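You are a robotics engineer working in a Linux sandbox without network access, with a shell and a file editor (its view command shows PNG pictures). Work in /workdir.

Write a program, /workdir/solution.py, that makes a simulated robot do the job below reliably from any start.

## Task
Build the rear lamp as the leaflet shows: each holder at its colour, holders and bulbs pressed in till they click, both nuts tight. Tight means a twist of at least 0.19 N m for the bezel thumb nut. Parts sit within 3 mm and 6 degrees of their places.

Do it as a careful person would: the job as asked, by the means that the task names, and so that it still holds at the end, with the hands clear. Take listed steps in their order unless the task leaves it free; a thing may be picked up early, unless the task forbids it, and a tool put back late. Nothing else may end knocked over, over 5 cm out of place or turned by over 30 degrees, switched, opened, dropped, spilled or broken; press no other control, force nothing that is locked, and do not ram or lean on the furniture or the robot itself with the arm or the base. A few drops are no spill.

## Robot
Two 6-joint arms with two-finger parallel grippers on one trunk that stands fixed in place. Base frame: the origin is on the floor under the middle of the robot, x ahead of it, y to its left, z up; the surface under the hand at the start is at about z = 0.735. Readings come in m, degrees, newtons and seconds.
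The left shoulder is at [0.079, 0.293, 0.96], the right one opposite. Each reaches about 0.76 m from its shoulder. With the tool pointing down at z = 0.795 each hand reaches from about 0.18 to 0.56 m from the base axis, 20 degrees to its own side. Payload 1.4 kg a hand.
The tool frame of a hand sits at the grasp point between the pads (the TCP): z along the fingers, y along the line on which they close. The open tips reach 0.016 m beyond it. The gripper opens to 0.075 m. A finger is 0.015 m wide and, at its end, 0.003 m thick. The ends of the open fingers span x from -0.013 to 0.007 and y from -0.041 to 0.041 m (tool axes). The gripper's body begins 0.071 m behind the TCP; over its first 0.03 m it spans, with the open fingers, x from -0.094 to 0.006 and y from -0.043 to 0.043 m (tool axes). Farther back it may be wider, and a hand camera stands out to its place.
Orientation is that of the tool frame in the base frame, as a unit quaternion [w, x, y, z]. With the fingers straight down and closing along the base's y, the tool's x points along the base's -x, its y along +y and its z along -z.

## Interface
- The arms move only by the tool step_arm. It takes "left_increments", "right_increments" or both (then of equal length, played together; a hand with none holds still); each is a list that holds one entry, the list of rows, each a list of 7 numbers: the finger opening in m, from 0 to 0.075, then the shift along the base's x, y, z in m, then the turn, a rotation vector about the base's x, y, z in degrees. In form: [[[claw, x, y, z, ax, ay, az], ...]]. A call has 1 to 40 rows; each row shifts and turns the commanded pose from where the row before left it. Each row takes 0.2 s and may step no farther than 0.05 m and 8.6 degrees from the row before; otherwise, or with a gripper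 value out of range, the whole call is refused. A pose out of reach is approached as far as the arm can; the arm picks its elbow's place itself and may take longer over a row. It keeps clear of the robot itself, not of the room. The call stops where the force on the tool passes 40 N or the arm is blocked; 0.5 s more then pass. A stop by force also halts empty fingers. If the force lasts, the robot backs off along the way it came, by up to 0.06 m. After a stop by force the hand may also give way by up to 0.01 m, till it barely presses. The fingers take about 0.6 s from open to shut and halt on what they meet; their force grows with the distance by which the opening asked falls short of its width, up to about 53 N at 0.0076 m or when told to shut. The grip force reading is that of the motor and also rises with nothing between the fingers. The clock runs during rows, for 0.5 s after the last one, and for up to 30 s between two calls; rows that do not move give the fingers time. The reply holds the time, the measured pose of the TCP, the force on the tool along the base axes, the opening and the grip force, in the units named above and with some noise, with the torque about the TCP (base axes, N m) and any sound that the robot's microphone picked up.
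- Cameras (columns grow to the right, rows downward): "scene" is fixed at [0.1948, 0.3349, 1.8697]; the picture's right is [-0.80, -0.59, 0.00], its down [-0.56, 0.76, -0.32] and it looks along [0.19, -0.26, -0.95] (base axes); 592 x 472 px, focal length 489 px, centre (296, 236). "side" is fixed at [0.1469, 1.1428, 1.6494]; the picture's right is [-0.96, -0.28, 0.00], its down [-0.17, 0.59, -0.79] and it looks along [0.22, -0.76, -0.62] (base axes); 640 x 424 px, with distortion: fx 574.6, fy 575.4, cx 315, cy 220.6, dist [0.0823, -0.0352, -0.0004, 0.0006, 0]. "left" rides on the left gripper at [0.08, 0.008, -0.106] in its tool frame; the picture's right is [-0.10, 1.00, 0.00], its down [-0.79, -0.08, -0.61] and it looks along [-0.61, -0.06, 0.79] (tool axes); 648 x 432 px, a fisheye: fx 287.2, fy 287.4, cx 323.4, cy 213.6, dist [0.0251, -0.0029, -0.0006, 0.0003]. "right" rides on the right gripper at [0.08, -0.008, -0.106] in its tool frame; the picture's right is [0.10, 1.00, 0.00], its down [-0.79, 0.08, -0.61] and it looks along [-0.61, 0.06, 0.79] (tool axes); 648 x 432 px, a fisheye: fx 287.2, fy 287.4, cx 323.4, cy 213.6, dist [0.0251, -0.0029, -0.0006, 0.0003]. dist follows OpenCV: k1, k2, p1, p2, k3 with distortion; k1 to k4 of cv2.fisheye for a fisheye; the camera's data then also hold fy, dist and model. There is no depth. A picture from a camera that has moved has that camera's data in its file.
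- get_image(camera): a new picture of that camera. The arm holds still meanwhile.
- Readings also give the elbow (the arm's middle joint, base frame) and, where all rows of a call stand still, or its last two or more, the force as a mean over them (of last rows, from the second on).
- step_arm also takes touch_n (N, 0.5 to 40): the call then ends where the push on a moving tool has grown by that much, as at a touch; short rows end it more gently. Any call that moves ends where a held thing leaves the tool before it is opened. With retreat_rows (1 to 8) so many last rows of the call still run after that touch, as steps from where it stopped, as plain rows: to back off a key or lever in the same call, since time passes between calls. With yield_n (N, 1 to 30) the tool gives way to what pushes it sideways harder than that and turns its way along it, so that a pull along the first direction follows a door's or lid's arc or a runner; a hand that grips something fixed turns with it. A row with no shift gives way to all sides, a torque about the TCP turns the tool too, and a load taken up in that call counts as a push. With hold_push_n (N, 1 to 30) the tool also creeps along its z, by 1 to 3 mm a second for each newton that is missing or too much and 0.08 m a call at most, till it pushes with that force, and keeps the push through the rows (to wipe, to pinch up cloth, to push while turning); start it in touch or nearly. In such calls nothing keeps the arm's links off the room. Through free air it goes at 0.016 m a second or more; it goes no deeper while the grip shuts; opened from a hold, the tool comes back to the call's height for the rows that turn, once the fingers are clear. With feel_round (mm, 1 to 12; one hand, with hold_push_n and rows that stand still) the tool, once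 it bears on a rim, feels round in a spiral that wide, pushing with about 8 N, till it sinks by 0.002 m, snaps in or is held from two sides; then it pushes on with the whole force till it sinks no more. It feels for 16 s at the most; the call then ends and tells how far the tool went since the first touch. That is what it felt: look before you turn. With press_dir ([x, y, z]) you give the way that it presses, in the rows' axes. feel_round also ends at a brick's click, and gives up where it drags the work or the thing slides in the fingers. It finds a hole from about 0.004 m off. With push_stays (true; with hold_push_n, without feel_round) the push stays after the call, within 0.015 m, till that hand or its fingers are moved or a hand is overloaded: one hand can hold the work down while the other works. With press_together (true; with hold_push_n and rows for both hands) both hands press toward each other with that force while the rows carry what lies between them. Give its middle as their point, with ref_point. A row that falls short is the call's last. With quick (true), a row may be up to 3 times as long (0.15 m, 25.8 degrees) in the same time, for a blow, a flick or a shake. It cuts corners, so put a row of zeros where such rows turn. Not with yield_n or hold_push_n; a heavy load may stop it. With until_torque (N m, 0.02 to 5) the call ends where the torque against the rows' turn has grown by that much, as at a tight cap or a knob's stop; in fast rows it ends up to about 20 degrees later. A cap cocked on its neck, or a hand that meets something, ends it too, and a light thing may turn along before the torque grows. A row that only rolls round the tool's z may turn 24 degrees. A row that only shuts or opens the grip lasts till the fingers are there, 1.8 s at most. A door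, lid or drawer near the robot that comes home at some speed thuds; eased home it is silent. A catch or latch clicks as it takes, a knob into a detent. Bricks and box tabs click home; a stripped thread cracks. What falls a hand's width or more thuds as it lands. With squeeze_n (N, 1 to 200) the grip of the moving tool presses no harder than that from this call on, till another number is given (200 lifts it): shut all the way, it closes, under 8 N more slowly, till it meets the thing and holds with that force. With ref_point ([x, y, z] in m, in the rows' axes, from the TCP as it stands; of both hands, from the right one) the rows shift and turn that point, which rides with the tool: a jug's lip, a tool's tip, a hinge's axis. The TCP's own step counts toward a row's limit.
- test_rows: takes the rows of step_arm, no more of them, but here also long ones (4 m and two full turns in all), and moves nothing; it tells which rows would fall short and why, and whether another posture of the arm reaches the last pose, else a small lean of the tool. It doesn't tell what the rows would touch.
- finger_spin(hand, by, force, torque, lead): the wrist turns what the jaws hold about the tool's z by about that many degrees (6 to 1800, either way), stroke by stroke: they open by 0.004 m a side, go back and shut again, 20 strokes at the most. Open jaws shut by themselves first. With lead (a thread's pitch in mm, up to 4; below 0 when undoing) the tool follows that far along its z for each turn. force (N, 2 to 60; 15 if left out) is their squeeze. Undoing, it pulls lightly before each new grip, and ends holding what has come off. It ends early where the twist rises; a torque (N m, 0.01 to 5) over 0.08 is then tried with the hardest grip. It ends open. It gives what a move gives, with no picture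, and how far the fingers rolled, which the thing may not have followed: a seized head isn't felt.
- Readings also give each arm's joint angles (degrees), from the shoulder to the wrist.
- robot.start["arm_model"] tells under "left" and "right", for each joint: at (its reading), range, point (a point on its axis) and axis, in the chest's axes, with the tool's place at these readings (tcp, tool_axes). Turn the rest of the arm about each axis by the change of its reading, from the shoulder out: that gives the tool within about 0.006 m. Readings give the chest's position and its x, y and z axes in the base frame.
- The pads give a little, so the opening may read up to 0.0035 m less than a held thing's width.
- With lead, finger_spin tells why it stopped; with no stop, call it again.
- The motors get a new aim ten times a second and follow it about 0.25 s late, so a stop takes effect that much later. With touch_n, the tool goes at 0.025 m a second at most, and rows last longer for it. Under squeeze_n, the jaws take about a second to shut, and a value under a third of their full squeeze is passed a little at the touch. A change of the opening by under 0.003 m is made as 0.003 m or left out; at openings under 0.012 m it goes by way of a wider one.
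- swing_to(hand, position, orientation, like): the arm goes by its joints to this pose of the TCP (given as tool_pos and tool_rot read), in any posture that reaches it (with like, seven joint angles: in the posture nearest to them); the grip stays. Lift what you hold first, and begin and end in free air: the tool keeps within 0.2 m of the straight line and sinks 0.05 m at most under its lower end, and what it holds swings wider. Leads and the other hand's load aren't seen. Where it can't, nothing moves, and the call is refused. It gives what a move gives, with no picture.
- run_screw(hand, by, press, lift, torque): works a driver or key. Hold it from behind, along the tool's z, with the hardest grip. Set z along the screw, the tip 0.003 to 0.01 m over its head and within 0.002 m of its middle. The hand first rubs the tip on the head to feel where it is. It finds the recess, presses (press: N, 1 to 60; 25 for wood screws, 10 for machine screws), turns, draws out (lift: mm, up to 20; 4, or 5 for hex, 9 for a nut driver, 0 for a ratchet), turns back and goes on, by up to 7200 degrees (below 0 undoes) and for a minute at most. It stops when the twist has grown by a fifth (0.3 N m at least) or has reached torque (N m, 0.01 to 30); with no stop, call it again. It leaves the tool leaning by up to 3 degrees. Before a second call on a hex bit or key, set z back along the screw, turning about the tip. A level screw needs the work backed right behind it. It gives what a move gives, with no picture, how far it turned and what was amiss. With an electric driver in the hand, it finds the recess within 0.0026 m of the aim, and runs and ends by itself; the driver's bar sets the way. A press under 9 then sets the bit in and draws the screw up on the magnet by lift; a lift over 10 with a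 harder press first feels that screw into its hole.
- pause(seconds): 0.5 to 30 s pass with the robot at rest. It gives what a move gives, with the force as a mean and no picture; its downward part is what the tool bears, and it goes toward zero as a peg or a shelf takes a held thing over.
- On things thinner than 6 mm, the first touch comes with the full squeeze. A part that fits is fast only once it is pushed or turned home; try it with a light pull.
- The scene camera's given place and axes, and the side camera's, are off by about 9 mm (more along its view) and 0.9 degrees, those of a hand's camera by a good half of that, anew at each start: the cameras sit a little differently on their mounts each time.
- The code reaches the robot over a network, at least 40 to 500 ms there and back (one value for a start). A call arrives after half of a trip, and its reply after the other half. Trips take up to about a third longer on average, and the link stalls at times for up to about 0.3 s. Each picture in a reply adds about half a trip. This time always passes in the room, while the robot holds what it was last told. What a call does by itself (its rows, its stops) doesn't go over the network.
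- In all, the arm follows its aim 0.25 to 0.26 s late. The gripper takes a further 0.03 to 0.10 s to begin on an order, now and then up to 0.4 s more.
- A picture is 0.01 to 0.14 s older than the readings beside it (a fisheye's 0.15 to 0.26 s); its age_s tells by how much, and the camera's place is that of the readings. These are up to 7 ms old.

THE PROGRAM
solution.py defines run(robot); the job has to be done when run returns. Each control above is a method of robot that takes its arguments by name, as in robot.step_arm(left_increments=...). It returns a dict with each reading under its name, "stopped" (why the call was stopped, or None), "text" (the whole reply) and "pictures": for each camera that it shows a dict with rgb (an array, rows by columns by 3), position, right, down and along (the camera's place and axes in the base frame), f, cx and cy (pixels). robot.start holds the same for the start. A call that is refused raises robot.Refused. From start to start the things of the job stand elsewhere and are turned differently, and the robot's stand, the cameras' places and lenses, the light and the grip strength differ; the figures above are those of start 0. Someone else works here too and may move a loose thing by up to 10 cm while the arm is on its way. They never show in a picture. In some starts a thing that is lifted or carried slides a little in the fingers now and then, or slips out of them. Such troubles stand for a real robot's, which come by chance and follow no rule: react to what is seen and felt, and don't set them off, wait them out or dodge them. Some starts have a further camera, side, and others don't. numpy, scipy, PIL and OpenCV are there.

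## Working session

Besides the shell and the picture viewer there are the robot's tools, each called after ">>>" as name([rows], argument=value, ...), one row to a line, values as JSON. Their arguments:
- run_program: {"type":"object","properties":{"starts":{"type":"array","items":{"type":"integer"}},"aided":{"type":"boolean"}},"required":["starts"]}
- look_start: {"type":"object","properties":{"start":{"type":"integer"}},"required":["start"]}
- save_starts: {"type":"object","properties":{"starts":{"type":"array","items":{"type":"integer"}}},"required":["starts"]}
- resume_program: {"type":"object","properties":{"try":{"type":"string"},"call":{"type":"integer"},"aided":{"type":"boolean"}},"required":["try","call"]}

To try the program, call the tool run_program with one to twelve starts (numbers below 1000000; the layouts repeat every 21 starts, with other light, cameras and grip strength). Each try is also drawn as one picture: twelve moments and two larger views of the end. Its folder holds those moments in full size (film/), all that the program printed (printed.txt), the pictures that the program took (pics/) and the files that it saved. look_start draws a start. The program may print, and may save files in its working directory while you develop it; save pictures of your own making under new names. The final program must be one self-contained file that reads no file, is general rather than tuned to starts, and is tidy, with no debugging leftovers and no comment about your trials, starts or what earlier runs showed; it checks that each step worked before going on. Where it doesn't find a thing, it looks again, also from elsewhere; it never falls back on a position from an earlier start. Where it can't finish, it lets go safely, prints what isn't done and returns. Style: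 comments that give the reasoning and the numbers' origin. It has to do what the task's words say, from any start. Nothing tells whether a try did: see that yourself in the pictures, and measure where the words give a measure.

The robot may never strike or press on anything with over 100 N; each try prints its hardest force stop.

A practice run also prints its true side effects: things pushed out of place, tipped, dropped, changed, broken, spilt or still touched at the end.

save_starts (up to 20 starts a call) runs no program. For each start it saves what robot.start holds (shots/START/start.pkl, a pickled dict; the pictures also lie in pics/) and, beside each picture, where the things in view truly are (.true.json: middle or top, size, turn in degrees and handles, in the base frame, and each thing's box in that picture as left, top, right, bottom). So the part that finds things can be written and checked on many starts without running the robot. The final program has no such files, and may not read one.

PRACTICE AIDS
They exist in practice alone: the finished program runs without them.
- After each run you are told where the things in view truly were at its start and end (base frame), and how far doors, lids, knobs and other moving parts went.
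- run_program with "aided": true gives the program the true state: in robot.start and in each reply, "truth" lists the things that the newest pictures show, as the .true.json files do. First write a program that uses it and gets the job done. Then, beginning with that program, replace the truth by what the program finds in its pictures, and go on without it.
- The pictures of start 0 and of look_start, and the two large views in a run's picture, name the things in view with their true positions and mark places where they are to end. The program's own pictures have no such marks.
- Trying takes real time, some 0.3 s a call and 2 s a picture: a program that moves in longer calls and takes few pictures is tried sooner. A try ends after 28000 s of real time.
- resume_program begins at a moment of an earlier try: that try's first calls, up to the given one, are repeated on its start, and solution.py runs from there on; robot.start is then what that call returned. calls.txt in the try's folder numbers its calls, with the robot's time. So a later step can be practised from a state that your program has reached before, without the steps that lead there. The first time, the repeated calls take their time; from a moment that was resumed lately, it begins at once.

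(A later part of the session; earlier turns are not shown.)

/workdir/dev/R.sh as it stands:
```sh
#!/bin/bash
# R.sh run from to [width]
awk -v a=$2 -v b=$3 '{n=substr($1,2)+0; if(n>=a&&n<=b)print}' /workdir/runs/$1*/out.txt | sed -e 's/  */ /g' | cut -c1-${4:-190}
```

```bash
cd /workdir; cat src/p8_eyes.py src/p6_rig.py
```

```text
# ----------------------------------------------------------------------------------------------
# The work place: getting about in it, and keeping track of what is where
# ----------------------------------------------------------------------------------------------

OTHER = {"left": "right", "right": "left"}
PARK = {hand: Pose([0.30, 0.35 * SIDE[hand], 0.95], lean(0, 0)) for hand in HANDS}

# First views of the left hand (mirrored for the right): bearing from the shoulder, distance, height,
# heading against that bearing, tilt. They see the middle of the table while every joint takes
# several angles, and stay over it, clear of whatever stands at its ends and its back.
FIRST_VIEWS = ((-30, 0.42, 0.87, 90, -30), (-45, 0.40, 0.87, 75, 30), (-40, 0.42, 0.87, 45, 30), (-50, 0.52, 0.90, 45, 20),
               (-35, 0.38, 0.87, 30, 30), (-30, 0.54, 0.87, 30, 20), (-25, 0.50, 0.87, 0, 10), (-5, 0.38, 0.87, 30, -10),
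               (0, 0.46, 0.87, -30, 10), (5, 0.48, 0.87, -90, 0))
ACROSS = -np.pi / 2 + span(20 * DEG, 0.7 * DEG)       # long things lie roughly along the table
DEPTHS = (0.16, 0.79)                                 # the part of the table's depth that the arms reach


class Bench:
    def __init__(self, robot):
        self.rig, self.room = Rig(robot), Room()
        self.arms = self.rig.arms
        self.parked, self.housing, self.bezel = set(), None, None
        self.vanished = {}               # by sort: the last part that was not found again where it had been

    def park(self, hand):
        if hand not in self.parked:
            self.travel(hand, PARK[hand], alone=False)
            self.parked.add(hand)

    def travel(self, hand, goal, load=(), alone=True):
        """Takes a hand to a pose by a clear way, with the other one out of the way."""
        if alone:
            self.park(OTHER[hand])
        self.parked.discard(hand)
        opening = self.rig.width(hand) if len(load) else max(self.rig.opening[hand], self.rig.width(hand))
        self.rig.go(hand, *route(self.room, self.arms[hand], self.rig.tool(hand), goal, opening, load))

    def first_views(self, hand):
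        """Calibrates a hand's camera on its fingers, over bare table, and takes the first views."""
        rig, arm, side = self.rig, self.arms[hand], SIDE[hand]
        place = np.array([0.27, side * 0.1, 0.86])
        rig.go(hand, Pose(place, lean(arm.bearing(place), -25 * DEG)))
        fingers, views = [], []
        for opening in (0.03, 0.055, WIDE):
            rig.set_fingers(hand, opening)
            fingers.append(rig.look(hand))
        arm.table_tint = np.median(tint(smooth(fingers[-1].rgb))[60:200, 200:450].reshape(-1, 2), 0)
        rig.mount[hand], share = calibrate_mount(fingers)
        log(hand, "mount", share, rig.mount[hand].minus(RECKONED_MOUNT[hand]) / s6)   #D
        for bearing, distance, z, heading, tilt in FIRST_VIEWS:
            place = np.r_[(arm.base + distance * turn(2, side * bearing * DEG)[:, 0])[:2], z]
            rig.go(hand, Pose(place, lean(side * (bearing + heading) * DEG, tilt * DEG)))
            views.append(rig.look(hand))
        rig.go(hand, PARK[hand])
        return views

    def survey(self):
        """Finds the furniture, calibrates the arms on it, and then finds the parts."""
        for hand in HANDS:
            self.rig.go(hand, PARK[hand])
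        views = [view for hand in HANDS for view in self.first_views(hand)]
        self.parked, self.housing = set(HANDS), calibrate_on_housing(views)
        self.find_furniture(views)
        self.room.ends = find_table_ends(views)
        self.find_furniture(self.cover(views, (0.36, 0.69), self.room.ends + [0.09, -0.09]))
        self.register(views)
        self.take_stock(views, DEPTHS, self.room.ends + [0.02, -0.02])

    def find_furniture(self, views):
        """The bezel lies behind the housing, with the board to their left and the rack to their right."""
        for view in views:
            view.put(view.reckoned())
        self.bezel = search_flat(views, BEZEL, TABLE + BEZEL_LIES * MM, (0.5, 0.72), (-0.2, 0.2), ACROSS)
        furniture = [self.housing, self.bezel, search_flat(views, BOARD, TABLE, (0.4, 0.62), (0.2, 0.55), ACROSS),
                     search_flat(views, RACK, TABLE, (0.4, 0.62), (-0.55, -0.2), np.r_[ACROSS, ACROSS + np.pi])]
        fit(views, furniture, arms=list(self.arms.values()), reaches=(4, 3, 2))
        rest = Body(REST, flat(*self.bezel.pose.p[:2], TABLE, self.bezel.pose.yaw))
        self.room.bodies = furniture + [find_leaflet(views, self.bezel), rest]
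        log("furniture", len(views), self.room.ends, [((b.pose.p[:2] * 1000).round(), round(b.pose.yaw / DEG)) for b in self.room.bodies[:5]], np.std([v.tool.minus(v.reckoned()) for v in views], 0) / s6, [float(round(agreement(views[::2], b)[0], 2)) for b in furniture])   #D

    def cover(self, views, xs, ys, count=3):
        """Adds views until each place within the bounds shows in several from near by."""
        spaced = lambda ends: np.linspace(*ends, int(np.ceil(np.ptp(ends) / 0.115)) + 1)
        leaflet = next(body for body in self.room.bodies if body.shape is LEAFLET)
        for point in grid(spaced(ys), spaced(xs), [TABLE + 0.02])[:, [1, 0, 2]]:
            along, behind, _ = leaflet.pose.into(point)
            if behind < -0.02 or abs(along) > 0.23:
                self.look_round(views, point, count)
        return views

    def look_round(self, views, point, count):
        arm, ball = self.arms["left" if point[1] > 0 else "right"], point + 0.03 * np.r_[np.eye(3)[:2], -np.eye(3)[:2]]
        eyes = [view.camera.p for view in views if np.linalg.norm(view.camera.p - point) < 0.27 and view.sees(ball).all()]
        for pose in viewpoints(self.room, arm, point, count - len(eyes), eyes) if len(eyes) < count else ():
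            with suppress(NoWay):
                self.rig.opening[arm.hand] = WIDE
                self.travel(arm.hand, pose)
                views.append(self.rig.look(arm.hand))
        return views

    def furniture(self):
        return [body for body in self.room.bodies if body.shape in (HOUSING, BOARD, RACK)]

    def loose(self):
        return [body for body in self.room.bodies if isinstance(body, Part) and not body.place]

    def fitted(self):
        return [body for body in self.room.bodies if body.place]

    def take_stock(self, views, xs, ys, missed=None):
        """Replaces what was known of the loose parts within the bounds by what the views show."""
        gone = [part for part in self.loose() if within(part.middle, xs, ys)]
        self.room.bodies = self.room.others(*gone)
        wanted = {sort: number - sum(isinstance(body, Part) and body.sort == sort for body in self.room.bodies) for sort, number in STOCK.items()}
        dbg.stock(views, self.room.bodies, wanted, xs, ys, [*gone, *self.vanished.values()], globals())   #D
        found = find_parts(views, wanted, self.room.bodies, xs, ys, [*gone, *self.vanished.values()], missed)
        self.room.bodies += found
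        self.vanished.update({part.sort: part for part in gone if not any(new.sort == part.sort and new.crowds(part) for new in found)})
        for p in found: log("  found", p, p.middle * 1000, "tilt", np.arccos(p.pose.axis[2]) / DEG, "merit", p.merit, *[(p.middle - g.middle) * 1000 for g in gone if g.sort == p.sort][:1])   #D
        return found

    def register(self, views):
        """Lines fresh views up on the furniture near them, which may itself have crept a little."""
        near = [body.expect_level(1 * MM, 0.3 * DEG) for body in self.furniture() if any(body.distance(view.camera.p) < 0.25 for view in views)]
        for view in views:
            slide_onto(view, [body for body in near if body.distance(view.camera.p) < 0.25], self.room.bodies, gain=0.25)
        near = [body for body in near if agreement(views, body, self.room.bodies)[0] > 0.15]
        if near:
            fit(views, near, self.room.bodies, (3, 2))
        self.ride()

    def ride(self):
        for body in self.fitted():
            body.pose = self.housing.pose @ body.place

    def search(self, centre, half, missed=None):
        """Looks afresh at a square of the table."""
        xs = np.clip(centre[0] + np.array([-half, half]), *DEPTHS)
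        ys = np.clip(centre[1] + np.array([-half, half]), *(self.room.ends + [0.02, -0.02]))
        views = self.look_round([], centre, 4) if half < 0.06 else self.cover([], xs + [0.04, -0.04], ys + [0.04, -0.04], 4)
        self.register(views)
        found = self.take_stock(views, xs, ys, missed)
        for p in found[:1]: [snap(f"insp{i}", v, [p], self.room.bodies, p.middle, 50) for i, v in enumerate(views_of(views, p.middle, 0.01, 2))]   #D
        return found

    def find(self, sort, last, skip=0):
        """A loose part of this sort near the place `last`, just seen from close by. It is looked for where
        it is known to be, then round there (someone may have moved it by 0.1 m), then all over the table."""
        for half in (0.14, 0.14, 1.0, None):
            known = sorted((part for part in self.loose() if part.sort == sort), key=lambda part: np.linalg.norm(part.middle - last))
            if known:
                last = known[0 if self.housing.distance(known[0].middle) < 0.05 else skip % len(known)].middle
                found = [part for part in self.search(last, 0.045) if part.sort == sort]
                if found:
                    return min(found, key=lambda part: np.linalg.norm(part.middle - last))
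            if half and (known or half > 0.5):
                self.search(last, half)
        for part in self.search(self.vanished[sort].middle, 0.045, sort) if sort in self.vanished else ():
            if part.sort == sort:        # it may lean on something, where little of it shows as it should
                return part
        raise Missing(f"no {sort[1]} {sort[0]} is to be found")

    def find_plate(self, body, spread, heights=(0,)):
        """Finds the housing or the bezel at one of these heights (mm): first where it was, then up to
        0.13 m from there. Returns the views, which are aimed `spread` to either side of its middle."""
        old, views, others = body.pose, [], self.room.others(body)
        for half, turning, enough in ((0.015, 4 * DEG, 0.38), (0.13, 40 * DEG, 0.3)):
            for x, y in grid(span(half, 0.12), span(half, 0.12)):
                for side in (-spread, spread):
                    self.look_round(views, old.out([x + side, y, body.shape.middle[2]]), 3)
            if body is not self.housing:
                self.register(views)
            found = []
            for z in sorted(TABLE + np.array(heights) * MM, key=lambda z: abs(z - old.p[2]))[:1 if half < 0.1 else None]:
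                body.pose = search_flat(views, body.shape, z, *(old.p[:2, None] + [-half, half]), old.yaw + span(turning, 0.7 * DEG)).pose
                self.ride()
                fit(views, [body.expect_level(5 * MM, 2 * DEG)], others)
                found.append((agreement(views, body, others)[0], body.pose))
            share, body.pose = max(found, key=lambda f: f[0])
            self.ride()
            log("plate", len(views), share, body.pose.p * 1000, body.pose.yaw / DEG, np.std([v.tool.minus(v.reckoned()) / s6 for v in views], 0))   #D
            if share > enough:
                return views
        body.pose = old
        self.ride()
        raise Missing(f"the {'housing' if body is self.housing else 'bezel'} is not to be found")

    def sight_lamp(self, hand, view, hidden_by=()):
        """As sight, for the housing and what is in it, which hides more and more of the housing."""
        edges = [Moved(edge, body.place) for body in self.fitted() if body.shape not in (BULB, NUT) for edge in body.shape.edges]
        lamp = Body(Shape(HOUSING.solids, HOUSING.edges + edges, HOUSING.holes), self.housing.pose).expect_level(1.5 * MM, 0.5 * DEG)
        share = self.sight(hand, [lamp], view, hidden_by)
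        self.housing.pose = lamp.pose
        self.ride()
        return share

    def sight(self, hand, bodies, view=None, hidden_by=()):
        """Finds from one picture where the tool is against these bodies, and how well the first shows."""
        view, others = view or self.rig.look(hand), [*self.room.bodies, *hidden_by]
        view.put(self.rig.tool(hand))
        before = self.rig.tool(hand).inv() @ bodies[0].pose   #D
        slide_onto(view, bodies, others)
        fit([view], bodies, others, (3, 2))
        self.rig.trust(view)
        self.ride()
        share, count = agreement([view], bodies[0], others)
        log("sight", "q", view.q / DEG, share, count, "drift", self.rig.drift[hand] / s6, "moved in tool", (view.tool.inv() @ bodies[0].pose).minus(before) / s6)   #D
        snap("sight", view, [*bodies, *hidden_by], others, view.tool.out([0, 0, 0.035]), 110)   #D
        return share


# ----------------------------------------------------------------------------------------------
# Moving. Poses are true ones; the arm's model turns them into what the motors have to read.
# ----------------------------------------------------------------------------------------------

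WIDE = 0.075
LONGEST_ROW = 0.04                                  # which keeps a row's turn under 8.6 degrees, too
STIFFNESS = np.array([80, 80, 80, 10, 10, 10])      # of the joints, N m per rad: their lag under a known push


class Rig:
    def __init__(self, robot):
        self.robot, self.reply, self.clicks = robot, robot.start, 0
        self.arms = {hand: Arm(hand) for hand in HANDS}
        self.mount = dict(RECKONED_MOUNT)
        self.aim = {hand: self.reading(hand) for hand in HANDS}       # the commanded poses
        self.drift = {hand: np.zeros(6) for hand in HANDS}            # the model's error just here
        self.opening = {hand: WIDE for hand in HANDS}

    def reading(self, hand):
        turned = Rotation.from_quat(np.roll(self.reply[hand + "_tool_rot"], -1))
        return Pose(self.reply[hand + "_tool_pos"], turned.as_matrix())

    def joints(self, hand):
        return self.arms[hand].inverse(self.reading(hand))

    def tool(self, hand):
        return self.arms[hand].true_pose(self.joints(hand)).nudged(self.drift[hand])

    def lag(self, hand):
        return self.aim[hand].minus(self.reading(hand))

    def width(self, hand):
        return self.reply[hand + "_gripper_width"]

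    def force(self, hand):
        return np.array(self.reply.get(hand + "_mean force") or self.reply[hand + "_force"])

    def twist(self, hand):
        """The torque with which the tool turns clockwise, seen from above."""
        return self.reply[hand + "_ft_torque"][2]

    def look(self, hand):
        """A picture is older than its pose, so it only counts once the arm has come to rest."""
        for _ in range(3):
            before = self.reading(hand)
            picture = self.call("get_image", camera=hand)["pictures"][hand]
            if np.linalg.norm(self.reading(hand).p - before.p) < 0.4 * MM:
                break
            log("still moving", self.reading(hand).minus(before) / s6)   #D
        return View(picture, self.arms[hand], self.mount[hand], self.width(hand))

    def trust(self, view):
        """Moves from here on start at the place where this view was found to be."""
        self.drift[view.arm.hand] = view.tool.minus(view.reckoned())

    def call(self, control, **arguments):
        try:
            reply = getattr(self.robot, control)(**arguments)
        except self.robot.Refused as refusal:
            raise Trouble(f"{control} was refused: {refusal}")
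        dbg.heard(reply, control)   #D
        self.reply = {**{key: value for key, value in self.reply.items() if "mean" not in key}, **reply}
        self.clicks += sum(line.startswith("heard") and ("snap" in line or "click" in line) for line in reply["text"].split("\n"))
        return reply

    def play(self, paths, **options):
        """Sends the hands through lists of commanded poses. Returns why they stopped, or None."""
        paths = {hand: [pose for ends in zip([self.aim[hand]] + path, path) for pose in between(*ends, LONGEST_ROW)] for hand, path in paths.items()}
        longest = max(map(len, paths.values()))
        for first in range(0, longest, 40):
            rows, passed = {}, {hand: [self.aim[hand]] for hand in paths}
            for hand, path in paths.items():
                passed[hand] += [path[min(i, len(path) - 1)] for i in range(first, min(first + 40, longest))]
                steps = [b.minus(a) for a, b in zip(passed[hand], passed[hand][1:])]
                rows[hand + "_increments"] = [[[self.opening[hand], *map(float, s[:3]), *map(float, s[3:] / DEG)] for s in steps]]
            reply = self.call("step_arm", **rows, **options)
            stopped = reply["stopped"] or ("out of reach" if "out of reach" in reply["text"] else None)
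            for hand in paths:
                self.aim[hand] = self.aim_after_stop(hand, passed[hand]) if stopped else passed[hand][-1]
            dbg.joints(self, paths)   #D
            if stopped:
                return stopped
        return None

    def aim_after_stop(self, hand, passed):
        """A stop sets the command back to where the tool is. A row out of reach leaves it that much
        short of the row as the reply says, which under a press is still well beyond the tool."""
        short = re.search(r"out of reach.*?row (\d+).*?short by ([\d.]+) m and ([\d.]+)", self.reply["text"])
        if self.reply["stopped"] or not short:
            return self.reading(hand)
        asked = passed[int(short[1])]
        gap = self.reading(hand).minus(asked).reshape(2, 3)
        return asked.nudged((unit(gap) * np.minimum(np.linalg.norm(gap, axis=1), [float(short[2]), float(short[3]) * DEG])[:, None]).ravel())

    def run(self, paths, **options):
        """As play, for moves that nothing should stop."""
        stopped = self.play(paths, **options)
        if stopped:
            raise Trouble(f"a move was stopped ({stopped})")

    def joint_path(self, hand, goals, pace=0.035):
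        """Commanded poses along straight lines in joint space, within a row's limits."""
        arm, path = self.arms[hand], []
        q = arm.inverse(self.aim[hand])
        for goal in goals:
            fine = arm.forward(np.linspace(q, goal, 21))
            fastest = max(np.linalg.norm(np.diff(fine.p, axis=0), axis=1).max() / pace,
                          np.linalg.norm(logm(fine.R[1:] @ np.swapaxes(fine.R[:-1], 1, 2)), axis=1).max() / (230 * DEG * pace))
            path += [arm.forward(x) for x in np.linspace(q, goal, int(20 * fastest) + 2)[1:]]
            path, q = path + path[-1:], goal           # a row of rest keeps the lagging arm from cutting the corner
        return path

    def go(self, hand, *poses, pace=0.035):
        """A move through free air. The commands are steps, whose sum may creep from the robot's own
        over hundreds of moves; on average it has to be where the free tool comes to rest."""
        arm = self.arms[hand]
        self.drift[hand] = np.zeros(6)
        path = self.joint_path(hand, [arm.joints_for(pose) for pose in poses], pace)
        self.run({hand: path + path[-1:]})
        self.aim[hand] = self.aim[hand].nudged(-0.15 * self.lag(hand))
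        if np.abs(self.aim[hand].minus(self.reading(hand)) / s6).max() > 8: log("AIM OFF", hand, self.aim[hand].minus(self.reading(hand)) / s6)   #D

    def command_for(self, hand, pose, lag=np.zeros(6), wind=0):
        """The command, kept within the arm's reach, under which a lagging tool comes to this pose."""
        arm = self.arms[hand]
        command = arm.forward(arm.joints_for(pose.nudged(-self.drift[hand])) + wind).nudged(lag)
        return arm.forward(arm.inverse(command))

    def line(self, hand, goal, pace=0.01):
        """Takes the tool straight to the goal. Friction keeps each joint behind its command by
        about as much as on the last move, provided that it goes on the same way."""
        lag = self.lag(hand)
        path = [self.command_for(hand, pose, lag) for pose in between(self.tool(hand), goal, pace)]
        self.run({hand: path + path[-1:]})

    def push(self, hand, pose, lag, newtons, point):
        """Leads the tool to this pose and pushes down through this point. The joints are springs,
        so each is commanded past its place by its own share of the load."""
        _, pivots, axes = self.arms[hand].chain(self.joints(hand))
        wind = np.sum(axes * np.cross(point - pivots, -EZ * newtons), -1) / STIFFNESS
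        path = between(self.aim[hand], self.command_for(hand, pose, lag, wind), 4 * MM)
        return self.play({hand: path + path[-1:] * 2})

    def set_fingers(self, hand, opening, **options):
        self.opening[hand] = float(np.clip(opening, 0, WIDE))
        self.play({hand: [self.aim[hand]] * 3}, **options)


def between(start, goal, pace):
    """Even steps from one pose to another; a turn counts as if on a lever of 0.27 m."""
    step = goal.minus(start)
    n = int(max(np.linalg.norm(step[:3]), np.linalg.norm(step[3:]) * 0.27) / pace) + 1
    return [start.nudged(step * (i + 1) / n) for i in range(n)]
```

```bash
cd /workdir; sed -n 258,326p src/p9_job.py
```

```text
                raise Trouble(f"a {step.sort[0]} does not sit right")

    # ---- round parts -----------------------------------------------------------------------

    def take(self, part, seat, lay_price):
        """Picks a part up. Returns the hand, what it can do with the part in this grip, and where."""
        arms = list(self.arms.values())
        for _ in range(4):
            cost, grip = plan_grip(self.room, arms, part, seat, lay_price)
            neighbour = seat and in_the_way(self.room, arms, part, seat, lay_price, cost)
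            if not neighbour:
                break
            self.clear_away(neighbour)
        if grip is None:
            raise Trouble(f"the fingers cannot get at the {part}")
        load, arm = self.pick_up(part, grip, part.kind.squeeze), self.arms[grip.hand]
        grip.hold = load.held.inv()
        _, purpose, place = plan_place(self.room, arm, part, grip, seat, relay_spot(self.room, arms, arm, part, seat), lay_price, leeway=5 * DEG)
        log("purpose", purpose)   #D
        if purpose is None:
            raise Trouble(f"there is no place for the {part} in this grip")
        return grip.hand, purpose, place

    def clear_away(self, part):
        log("clearing away", part)   #D
        hand, _, place = self.take(self.find(part.sort, part.middle), None, 3)
        self.set_down(hand, place)

    def put_in(self, step, attempt):
        """Takes a part to its seat, by way of the table as often as it has to be gripped anew."""
        seat = flat(step.x * MM, 0, KINDS[step.sort[0]].seat)
        last, skip = self.housing.pose.out(seat.p), attempt // 2
        for part in [part for part in self.loose() if teeters(part, self.furniture()) and part.sort != step.sort and not attempt]:
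            self.clear_away(part)
        for lay_price in (7, 15, 30, 60):          # laying it down again and again would lead nowhere
            part = self.find(step.sort, last, skip)
            if part.stands_in(self.housing.pose @ seat, squarely=attempt > 1):       # it has fallen in, or was left half done
                return self.make_fast(step, part, seat)
            hand, purpose, place = self.take(part, self.housing.pose @ seat, lay_price)
            if purpose in ("home", "loose"):
                return self.assemble(step, hand, self.housing.pose.inv() @ place, purpose == "loose")
            self.set_down(hand, place)
            last, skip = place.p, 0
        raise Trouble(f"the {part} does not come to lie so that it can be put in")

    def enter(self, step, body, place):
        """From now on the body counts as part of the lamp."""
        self.placed[step], body.place = body, place
        self.room.bodies = self.room.others(body) + [body]
        self.ride()

    def strike_off(self, step):
        if step in self.placed:
            self.placed.pop(step).place = None

    def take_aim(self, hand, place):
        """Looks at the load and the lamp. Returns the tool's pose for the load's place in the housing's frame."""
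        load = self.loads[hand]
        if self.sight_lamp(hand, self.check_load(hand), [load.body]) < SHOWS:
            raise Trouble("the housing is no longer where it was")
        return load.tool_for(self.housing.pose @ place)

    def line_up(self, hand, place, entry):
        """Brings the load down over its place, taking aim twice: for a lens, first from over its bulb."""
        load = self.loads[hand]
        goal, first = load.tool_for(self.housing.pose @ place), entry + (34 if load.body.shape is LENS else 16) * MM
        self.travel(hand, goal.shifted(EZ * (first + 15 * MM)), load.skin)
        for height in (first, entry + 7 * MM):
            self.lower(hand, goal.shifted(EZ * height), (0,))
```

```bash
cd /workdir; cat src/p4_parts.py
```

```text
# ----------------------------------------------------------------------------------------------
# The lamp's parts and the furniture of the job. All sizes were measured from hand-camera
# pictures; each frame has its origin on the underside, in the middle.
# ----------------------------------------------------------------------------------------------

SOCKETS = {"orange": -102, "red": -34, "blue": 34, "white": 102}      # along the housing
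STUDS = (-162, 162)
DECK, POST_TOP, STUD_TOP = 20, 49, 77
BOARD_TOP = 9
RAILS = ((-52, 20), (0, 23))                                          # across the rack, and top
RACK_HOLES = (-114, -38, 38, 114)

HOUSING = Shape(
    [Box((-180, 180), (-48, 48), (0, DECK - 0.5))]
    + [Rod(r, (DECK - 1, top), x) for x in STUDS for r, top in ((9, POST_TOP), (3, STUD_TOP))],
    [Bevel(a, b, DECK, 1) for a, b in sides(corners((-180, 180), (-48, 48)))]
    + [Circle(r, DECK, x) for x in SOCKETS.values() for r in (16.9, 9.5)]
    + [line for x in SOCKETS.values() for line in outline(corners((x - 26, x + 26), (-45, -33)), DECK)]
    + [Wall((r, low), (r, top), x) for x in STUDS for r, low, top in ((9, DECK, POST_TOP), (2.9, POST_TOP, STUD_TOP))]
    + [Circle(9, DECK, x) for x in STUDS],
    holes=[Rod(9, (8, 30), x) for x in SOCKETS.values()], grey=True)

BOARD = Shape([Box((-149, 149), (-87.5, 87.5), (0, BOARD_TOP))],
              outline(corners((-149, 149), (-87.5, 87.5)), BOARD_TOP, 6))

RACK = Shape(
    [Box((-149.5, 149.5), (-79.5, 79.5), (0, BOARD_TOP))]
    + [Box((-140, 140), (y - 13.75, y + 13.75), (0, top)) for y, top in RAILS]
    + [Rod(2, (0, 17), x, 46) for x in (-38, 38)],
    outline(corners((-149.5, 149.5), (-79.5, 79.5)), BOARD_TOP, 6)
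    + [line for y, top in RAILS for line in outline(corners((-140, 140), (y - 13.75, y + 13.75)), top, 8)]
    + [Circle(8.9, top, x, y) for x in RACK_HOLES for y, top in RAILS],
    holes=[Rod(8.9, (BOARD_TOP, 40), x, y) for x in RACK_HOLES for y, _ in RAILS])

BEZEL = Shape(
    [Box((-132, 132), (-33, 33), (0, 5)), Box((-176, 176), (-14, 14), (0, 5))],
    outline(corners((-132, 132), (-33, 33)), 5, 5)
    + [Line([side * a, b, 5], [side * c, d, 5]) for side in (-1, 1)
       for a, b, c, d in ((134, -14, 176, -14), (176, -14, 176, 14), (176, 14, 134, 14))]
    + [Circle(26.4, 5, x) for x in SOCKETS.values()] + [Circle(3.75, 5, x) for x in STUDS],
    holes=[Rod(26.4, (-9, 14), x) for x in SOCKETS.values()] + [Rod(3.75, (-9, 14), x) for x in STUDS], grey=True)

BEZEL_LIES = 24                                                       # on its rest, over the table
REST = Shape([Box((-111, 111), (-32, 32), (0, 6))] + [Box((x - 6, x + 6), (-32, 32), (0, BEZEL_LIES)) for x in (-68, 68)],
             outline(corners((-111, 111), (-32, 32)), 6))

LEANING = turn(0, -29 * DEG)                                          # the leaflet, an A3 sheet on an easel
LEAFLET = Shape([Box((-215, 215), (-2, 6), (0, 300), LEANING), Box((-215, 215), (0, 185), (0, 3))],
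                [Line([x, 0, 0], LEANING @ [x, 0, 297]) for x in (-215, 215)], grey=True)

HOLDER = Shape(
    [Turned([(0, 0), (7.85, 0), (7.85, 10.2), (11.35, 10.2), (11.35, 30), (8.6, 30), (8.6, 15), (0, 15)])],
    [Circle(7.55, 0.3), Wall((7.85, 0), (7.85, 10.2)), Circle(11.35, 10.2), Wall((11.35, 10.2), (11.35, 30)),
     Circle(11.35, 30), Circle(8.6, 30)])

GLOBE = [(12.15 * np.cos(a), 34.8 + 12.15 * np.sin(a)) for a in np.linspace(-22, 90, 9) * DEG]
BULB = Shape(
    [Turned([(0, 1.7), (7.45, 1.7), (7.45, 18), *GLOBE])],
    [Circle(7.45, 1.7), Wall((7.45, 1.7), (7.45, 18)), Circle(7.45, 18), Wall((7.4, 20), GLOBE[0]), Ball(12.15, 34.8, GLOBE[0][1])])

CUP = Shape(
    [Turned([(12, 0), (25.2, 0), (25.2, 26), (22.9, 26), (19, 13), (12, 6)])],
    [Circle(25.2, 0.3), Wall((25.2, 0), (25.2, 26)), Circle(25.2, 25.7), Circle(22.9, 26), Circle(12, 6)])

LENS = Shape(
    [Turned([(25.6, 0), (28.9, 0), (28.9, 8.6), (25.7, 8.6), (25, 37.3), (0, 37.3), (0, 35), (23, 35), (23, 6), (25.6, 6)]),
     Rod(24, (0, 36))],                 # the hollow counts as solid for everything but what the lens rests on
    [Circle(28.9, 0), Circle(28.9, 8.6), Wall((28.9, 0), (28.9, 8.6)), Wall((25.7, 8.6), (25.05, 36.2)), Circle(24.45, 37.2)])

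NUT = Shape(
    [Turned([(2.8, 0), (7, 0), (7, 6), (12, 6), (12, 17), (2.8, 17)])],
    [Circle(7, 0), Wall((7, 0), (7, 6)), Circle(12, 6), Wall((12, 6), (12, 17)), Circle(12, 17), Circle(2.8, 17)])


def directions(step):
    """Frames whose z axes cover the sphere, about `step` apart."""
    tilts = np.linspace(0, np.pi, int(round(np.pi / step)) + 1)
    pairs = np.concatenate([grid([t], np.linspace(0, 2 * np.pi, max(1, int(2 * np.pi * np.sin(t) / step)), endpoint=False))
                            for t in tilts])
    return turn(2, pairs[:, 1]) @ turn(1, pairs[:, 0])


class Kind:
    """A kind of round part. It is held by its axis at the first height in `grips` (the others
    serve only to move it to a better place), with the fingertips `bite` beyond that point.
    Going into the lamp it could first touch with its origin at height `entry`, and ends at `seat`;
    till it is pressed or screwed, it `stands` that much higher. `lies` is its axis's tilt on its side."""

    def __init__(self, name, shape, grips, bite, squeeze, entry, seat, stands, lies):
        self.name, self.shape, self.squeeze, self.lies, self.grips = name, shape, squeeze, lies * DEG, np.array(grips) * MM
        self.bite, self.entry, self.seat, self.stands = bite * MM, entry * MM, seat * MM, stands * MM
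        section = shape.solids[0].section
        self.width, self.length = self.width_at(self.grips[0]), np.ptp(section[:, 1])
        self.middle = EZ * (section[:, 1].min() + self.length / 2)
        rings = [ring for a, b in sides(list(section)) for ring in np.linspace(a, b, int(np.linalg.norm(b - a) / (7 * MM)) + 2)[:-1]]
        self.skin = np.concatenate([turn(2, np.arange(12) * np.pi / 6)[..., 0] * r + EZ * z for r, z in rings if r > 0])
        cells = grid(*[span(0.03, self.width / 7)] * 3) + self.middle
        heights = self.middle[2] + np.linspace(-0.42, 0.42, 20) * self.length
        width = np.interp(cells[:, 2], heights, [self.width_at(z) for z in heights], 0, 0)
        self.core = self.thinned(cells[np.hypot(cells[:, 0], cells[:, 1]) < 0.425 * width], 32)
        self.outlines = np.array([self.outline(tilt) for tilt in np.linspace(0, np.pi, 37)])

    def width_at(self, height):
        return 2 * float(0.05 - self.shape.distance(np.array([0.05, 0, height])))

    @staticmethod
    def thinned(rows, n):
        return rows[np.linspace(0, len(rows) - 1, n).astype(int)]

    def outline(self, tilt):
        """The edges that show from this angle off the axis, at a usual distance."""
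        eye = self.middle + 0.2 * turn(1, tilt)[:, 2]
        points, tangents, _ = self.shape.seen_from(eye)
        return self.thinned(np.c_[points, tangents][~Body(self.shape, Pose()).hides(points, eye)], 56)


# A holder needs the full squeeze for its press; glass and thin walls get about half of it.
KINDS = {kind.name: kind for kind in (
    Kind("holder", HOLDER, grips=(21, 27, 14), bite=6.5, squeeze=200, entry=DECK, seat=10, stands=3, lies=90),
    Kind("cup", CUP, grips=(17, 9), bite=7.5, squeeze=25, entry=40, seat=DECK, stands=0, lies=90),
    Kind("bulb", BULB, grips=(34.8, 11), bite=7.5, squeeze=30, entry=38.3, seat=24.5, stands=3, lies=81),
    Kind("lens", LENS, grips=(26, 4.3), bite=7.5, squeeze=25, entry=46, seat=40, stands=0, lies=97),
    Kind("nut", NUT, grips=(11.5,), bite=4.5, squeeze=30, entry=STUD_TOP, seat=54, stands=4.5, lies=90))}
CLICKING = ("holder", "bulb")

STOCK = {("lens", "amber"): 1, ("lens", "red"): 2, ("lens", "clear"): 1, ("cup", "grey"): 4,
         **{("holder", colour): 1 for colour in SOCKETS}, ("nut", "brass"): 2, ("bulb", "amber"): 1, ("bulb", "clear"): 3}


class Part(Body):
    def __init__(self, sort, pose):
        self.sort, self.kind = sort, KINDS[sort[0]]
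        super().__init__(self.kind.shape, pose)
        self.skin = self.kind.skin

    def crowds(self, other):
        """Whether the two are too near each other to be both there. Only in the lamp do parts stack."""
        stacked = other.place and other.kind.seat < self.kind.seat
        return not stacked and np.linalg.norm((self.middle - other.middle)[:2]) < 0.4 * (self.kind.width + other.kind.width)

    def stands_in(self, seat, squarely):
        """Whether it is in this seat, with at most a press or some turns still to be given."""
        x, y, z = seat.into(self.pose.p) / MM
        height, tilt = {"holder": (11, 10), "bulb": (5, 10), "nut": (9, 10)}.get(self.kind.name, (2.5, 4))
        return np.hypot(x, y) < 2.5 and z < height and angle_between(self.pose.axis, EZ) < (4 if squarely else tilt) * DEG

    def __str__(self):
        return " ".join(self.sort[::-1])
```

```bash
cd /workdir; cat dev/b1.py; sed -n 1255,1310p runs/039_start237/calls.txt | cut -c1-150
```

```text
import sys,cv2,numpy as np,glob
def picfile(run,n):
    calls=[int(l.split()[0]) for l in open(f'/workdir/runs/{run}/calls.txt') if 'get_image' in l]
    F=sorted((f for f in glob.glob(f'/workdir/runs/{run}/pics/*.png') if '/000_' not in f),key=lambda f:int(f.split('/')[-1].split('_')[0]))
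    return F[calls.index(n)]
if __name__=='__main__':
    run,cols,sc=sys.argv[1],int(sys.argv[2]),float(sys.argv[3])
    ims=[]
    for n in sys.argv[4:]:
        im=cv2.imread(picfile(run,int(n)));im=cv2.resize(im,None,fx=sc,fy=sc,interpolation=cv2.INTER_AREA);cv2.putText(im,n,(5,18),0,0.6,(0,0,255),2);ims.append(im)
    while len(ims)%cols: ims.append(0*ims[0])
    cv2.imwrite('/workdir/tmp/m.png',np.vstack([np.hstack(ims[i:i+cols]) for i in range(0,len(ims),cols)]))
1255 2069.3 s step_arm
1256 2069.4 s get_image
1257 2075.1 s step_arm
1258 2075.2 s get_image
1259 2078.8 s step_arm
1260 2078.9 s get_image
1261 2082.5 s step_arm
1262 2082.6 s get_image
1263 2097.2 s step_arm
1264 2098.3 s step_arm
1265 2098.4 s get_image
1266 2099.9 s step_arm
1267 2100.0 s get_image
1268 2101.4 s step_arm
1269 2102.4 s step_arm
1270 2103.4 s step_arm
1271 2104.6 s step_arm
1272 2105.8 s step_arm
1273 2107.1 s step_arm
1274 2108.3 s step_arm
1275 2110.7 s step_arm
1276 2110.8 s get_image
1277 2114.7 s step_arm
1278 2116.3 s step_arm
1279 2116.4 s get_image
1280 2118.1 s step_arm
1281 2118.2 s get_image
1282 2119.7 s step_arm
1283 2121.1 s step_arm
1284 2122.3 s step_arm
1285 2128.1 s step_arm
1286 2133.9 s step_arm
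1287 2139.7 s step_arm
1288 2145.5 s step_arm
1289 2151.3 s step_arm
1290 2153.5 s step_arm
1291 2154.8 s step_arm
1292 2157.0 s step_arm
1293 2157.1 s get_image
1294 2159.8 s step_arm
1295 2159.8 s get_image
1296 2162.3 s step_arm
1297 2162.3 s get_image
1298 2166.0 s step_arm
1299 2166.1 s get_image
1300 2169.0 s step_arm
1301 2171.8 s step_arm
1302 2171.8 s get_image
1303 2175.5 s step_arm
1304 2175.6 s get_image
1305 2178.0 s step_arm
1306 2178.1 s get_image
1307 2182.5 s step_arm
1308 2185.7 s step_arm
1309 2185.8 s get_image
1310 2188.3 s step_arm
```

```bash
cd /workdir/dev; python3 b1.py 039_start237 3 0.9 1265 1267 1276 1279 1281 1293 1295 1297 1299
```

```text
(no output)
```

View /workdir/tmp/m.png

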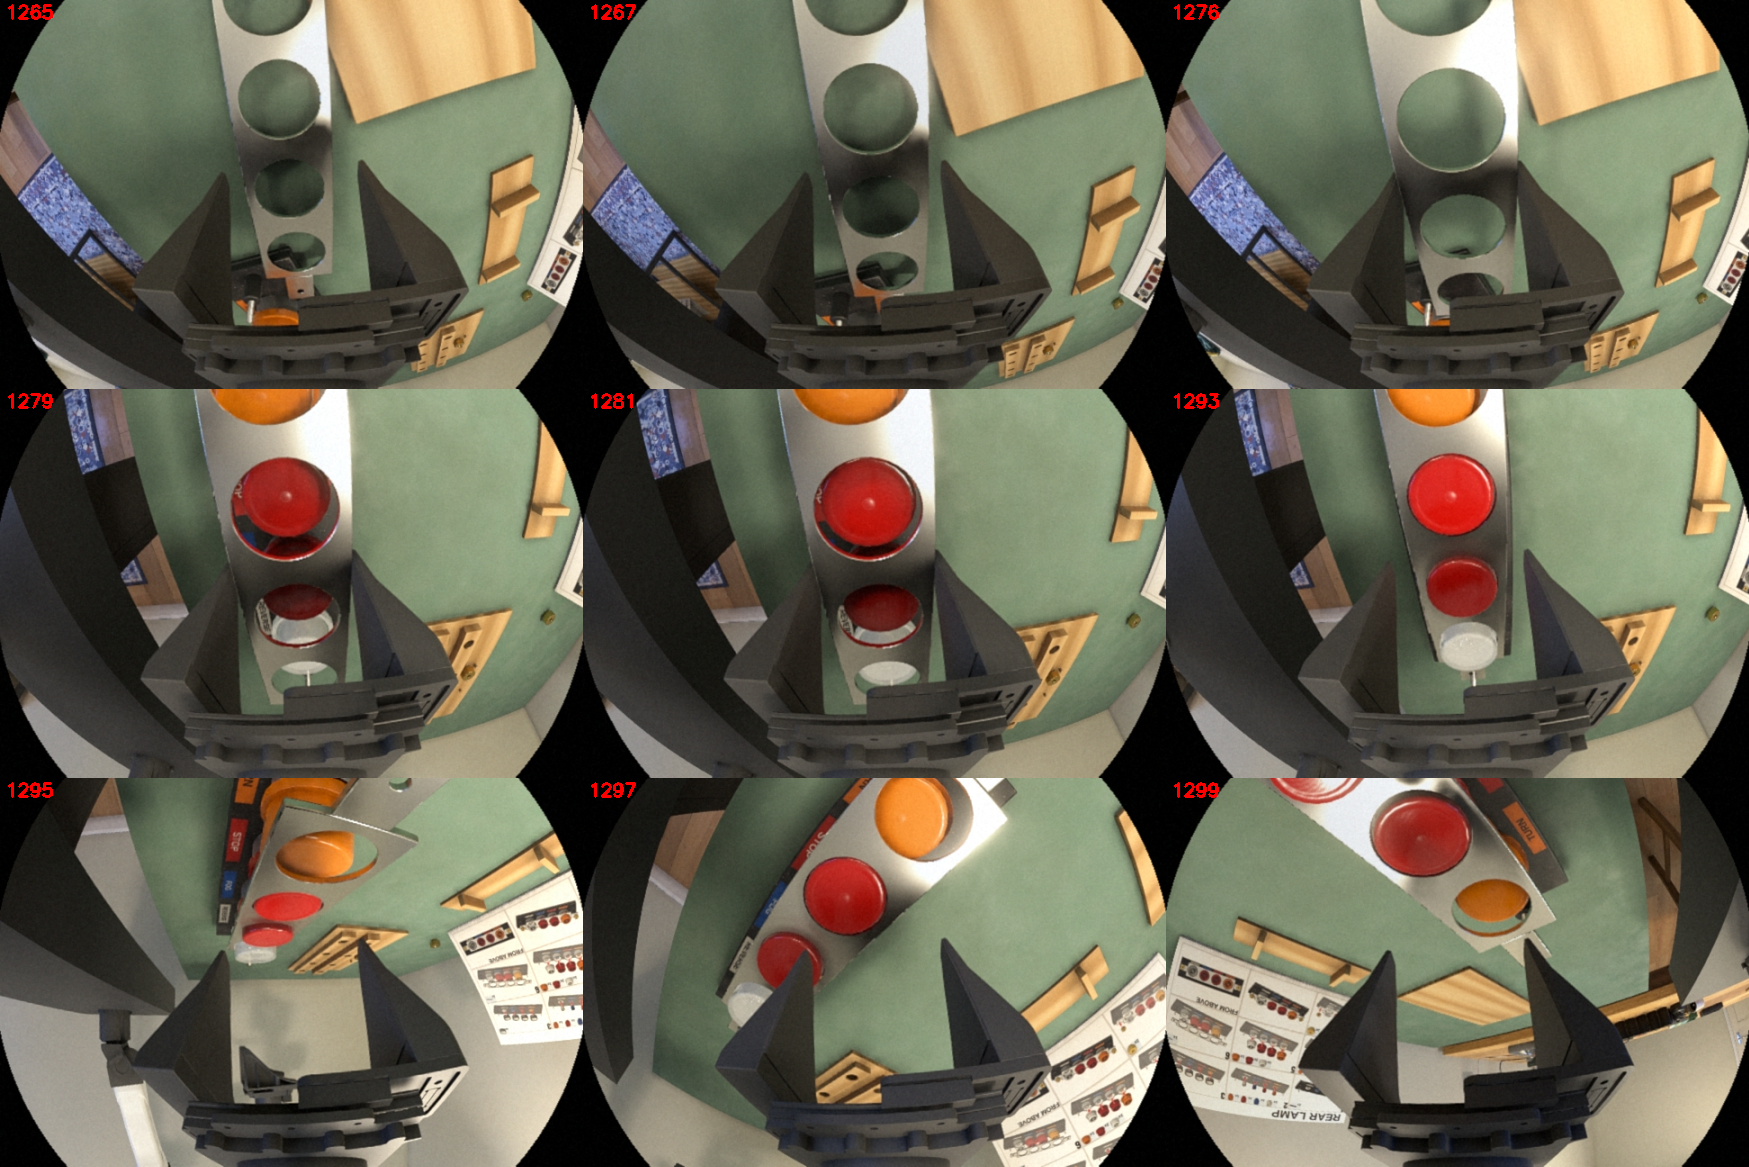

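```bash
cd /workdir; for r in runs/036_start* runs/039_start*; do echo "== $r: $(grep -E 'stir' $r/out.txt | sed -e 's/  */ /g' | cut -d' ' -f3- | tr '\n' ';' | cut -c1-260)"; grep "SEAT bezel" $r/out.txt | head -1 | sed -e 's/  */ /g'; done; dev/R.sh 039_start238 1095 1190 170 | grep -v "head pan" | grep -E "SEAT|TROUBLE|found|checkpoint|push|grip|shut"
```

```text
== runs/036_start230: 19.00 0.00 [26.61 23.23];19.00 2.00 [20.69 20.57];10.00 1.50 [11.26 12.55];2.00 1.50 [3.91 4.74];-3.00 1.50 [0.45 1.25];
[1503] SEAT bezel 0 1 [-0.09 -0.4 -0.27 -0.38 -0.25 0.13] 0.87
== runs/036_start231: 19.00 0.00 [23.38 23.78];19.00 2.00 [19.4 19.82];10.00 1.50 [7.92 7.9 ];2.00 1.50 [1.39 1.82];-3.00 1.50 [-0.3 1.39];
[1262] SEAT bezel 0 1 [-0.31 -0.26 -1.4 0.31 -0.82 -0.22] 0.87
== runs/036_start244: 19.00 0.00 [21.22 21.8 ];10.00 1.50 [8.83 6.7 ];2.00 1.50 [ 2.86 -0.63];-3.00 1.50 [-0.17 -3.21];
[1284] SEAT bezel 0 1 [-0.11 -0.51 -0.63 -0.71 -0.89 0.31] 0.79
== runs/036_start245: 19.00 0.00 [25.21 23.02];19.00 2.00 [21.65 19.95];10.00 1.50 [11.3 10.5];2.00 1.50 [3.03 1.78];-3.00 1.50 [-0.06 -0.37];
[1182] SEAT bezel 0 1 [ 0.07 -0.57 -0.79 -0.5 0.5 0.18] 0.86
== runs/036_start246: 19.00 0.00 [22.54 24.09];19.00 2.00 [18.34 19.87];10.00 1.50 [ 9.55 10.63];2.00 1.50 [0.74 3.19];-3.00 1.50 [-2.49 0.41];
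[1250] SEAT bezel 0 1 [ 0.24 -0.4 -1.19 0.42 -0.29 -0.05] 0.88
== runs/036_start247: 19.00 0.00 [22.71 23.29];10.00 1.50 [10.65 8.17];2.00 1.50 [4.4 1.84];-3.00 1.50 [ 2.33 -0.66];
[1607] SEAT bezel 0 1 [-0.18 0.26 -0.8 0.46 -0.27 -0.15] 0.86
== runs/036_start248: 19.00 0.00 [21.5 21.79];10.00 1.50 [ 9.87 11.48];2.00 1.50 [1.74 3.81];-3.00 1.50 [0.94 1.69];
[1212] SEAT bezel 0 1 [ 0.17 -0.33 -0.68 -0.29 -0.51 0.06] 0.84
== runs/036_start250: 19.00 0.00 [21.44 21.73];10.00 1.50 [9.2 8.98];2.00 1.50 [1.33 0.69];-3.00 1.50 [-0.64 0.46];
[1633] SEAT bezel 0 1 [-0.05 -0.07 -0.13 -0.06 -0.77 -0.22] 0.75
== runs/039_start232: 19.00 0.00 [23.42 26.93];19.00 2.00 [20.7 23.29];10.00 1.50 [14.06 15.76];2.00 1.50 [6. 7.24];-3.00 1.50 [-0.17 0.64];
[1304] SEAT bezel 0 1 [-0.11 -0.32 -0.37 -0.36 -1.35 0.09] 0.87
== runs/039_start233: 19.00 0.00 [23.75 20.76];19.00 2.00 [23.04 16.39];10.00 1.50 [11.65 6.41];2.00 1.50 [ 2.3 -2.03];-3.00 1.50 [ 2.26 -3.03];
[1115] SEAT bezel 0 1 [ 0.23 -0.25 1.24 -0.4 -1.77 -0.07] 0.77
== runs/039_start234: 19.00 0.00 [21.43 23.47];10.00 1.50 [10.29 10.12];2.00 1.50 [1.96 0.89];-3.00 1.50 [0.49 0.38];
[1204] SEAT bezel 0 1 [ 0.07 -0.58 -0.28 -1.12 0.28 0.17] 0.87
== runs/039_start235: 19.00 0.00 [19.52 20.84];10.00 1.50 [9.02 9.88];2.00 1.50 [1.27 1.21];-3.00 1.50 [-2.33 -0.99];
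[1187] SEAT bezel 0 1 [-0.1 -0.24 -0.09 -0.55 1.49 -0.12] 0.85
== runs/039_start236: 19.00 0.00 [20.54 19.8 ];10.00 1.50 [7.21 9.58];2.00 1.50 [-0.32 2.51];-3.00 1.50 [-2. -0.55];
[1559] SEAT bezel 0 1 [-0.06 -0.49 -0.59 -0.72 0.44 0.03] 0.76
== runs/039_start237: 19.00 0.00 [26.49 26.43];19.00 2.00 [25.92 25.39];19.00 3.00 [21.84 20.87];10.00 1.50 [18.42 17.92];2.00 1.50 [18.38 16.95];-3.00 1.50 [17.84 16.86];
[1293] SEAT bezel 0 1 [ 0.04 -0.04 12.81 1.75 0.51 0.02] 0.52
== runs/039_start238: 19.00 0.00 [25.91 23.79];19.00 2.00 [20.14 19.34];10.00 1.50 [ 9.86 10.45];2.00 1.50 [3.04 2.19];-3.00 1.50 [0.31 0.42];
[1274] SEAT bezel 0 1 [-0.12 -0.21 -0.34 -0.45 -1.12 0.12] 0.80
== runs/039_start239: 19.00 0.00 [18.46 21.29];10.00 1.50 [6.91 8.01];2.00 1.50 [0.57 0.24];-3.00 1.50 [-1.78 -0.28];
[1334] SEAT bezel 0 1 [-0.54 -0.38 -1.16 0.18 -0.51 -0.09] 0.87
[1096] found clear lens [624.49 339.96 753.45] tilt 0.16 merit 0.91 [ 0.14 -0.13 -0.03]
[1096] grip clear lens left cost 1.06 tilt 25.16 width 50.40 opening 61.40
[1110] shut 50.20 of 50.40 21.80 [ 2.02 0.4 0.17 0.13 -0.31 -0.21]
[1122] push 44.00 0 -> [ 0.5 0.05 2.76 0.14 -0.13 -0.07] [-0.17 0.11 -0.22] 
[1123] push 40.00 2.50 -> [ 0.91 1.28 0.22 0.22 -0.34 -0.06] [-0.97 0.71 1.25] 
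[1124] push 40.22 0 -> [ 0.71 0.38 0.21 0.17 -0.05 0.09] [-0.24 0.46 0.51] 
[1127] SEAT ('lens', 'clear') 102 1 [-1.45 0.44 -0.8 0.17 0.86 -0.05] 0.81
[1140] SEAT ('lens', 'amber') -102 6 [-0.47 0.12 -0.22 0.11 0.4 0.01] 0.80
[1140] SEAT ('lens', 'red') -34 6 [-0.96 0.25 -0.32 -0.15 0.62 -0. ] 0.76
[1140] SEAT ('lens', 'red') 34 6 [ 0.03 0.3 -11.9 0.54 -0.31 -0.04] 0.23
[1140] TROUBLE a lens does not sit right
[1154] SEAT ('lens', 'amber') -102 6 [-0.49 0.05 -0.02 -0.09 0.22 -0.07] 0.80
[1154] SEAT ('lens', 'red') -34 6 [-0.97 0.31 -0.33 0.05 0.73 -0.07] 0.69
[1154] SEAT ('lens', 'clear') 102 6 [-0.28 1.13 -0.37 0.4 0. -0.9 ] 0.78
[1180] found red lens [255.53 -34.05 794.38] tilt 21.66 merit 0.85 [-10.93 -0.92 0.79]
[1180] checkpoint 14 ('lens', 'red') t=2003.5 real=2088 cpu=208 rss=359
[1188] found red lens [255.67 -34.2 793.91] tilt 21.33 merit 0.83 [ 0.14 -0.15 -0.47]
[1188] grip red lens right cost 0.55 tilt 1.33 width 50.40 opening 61.40
```

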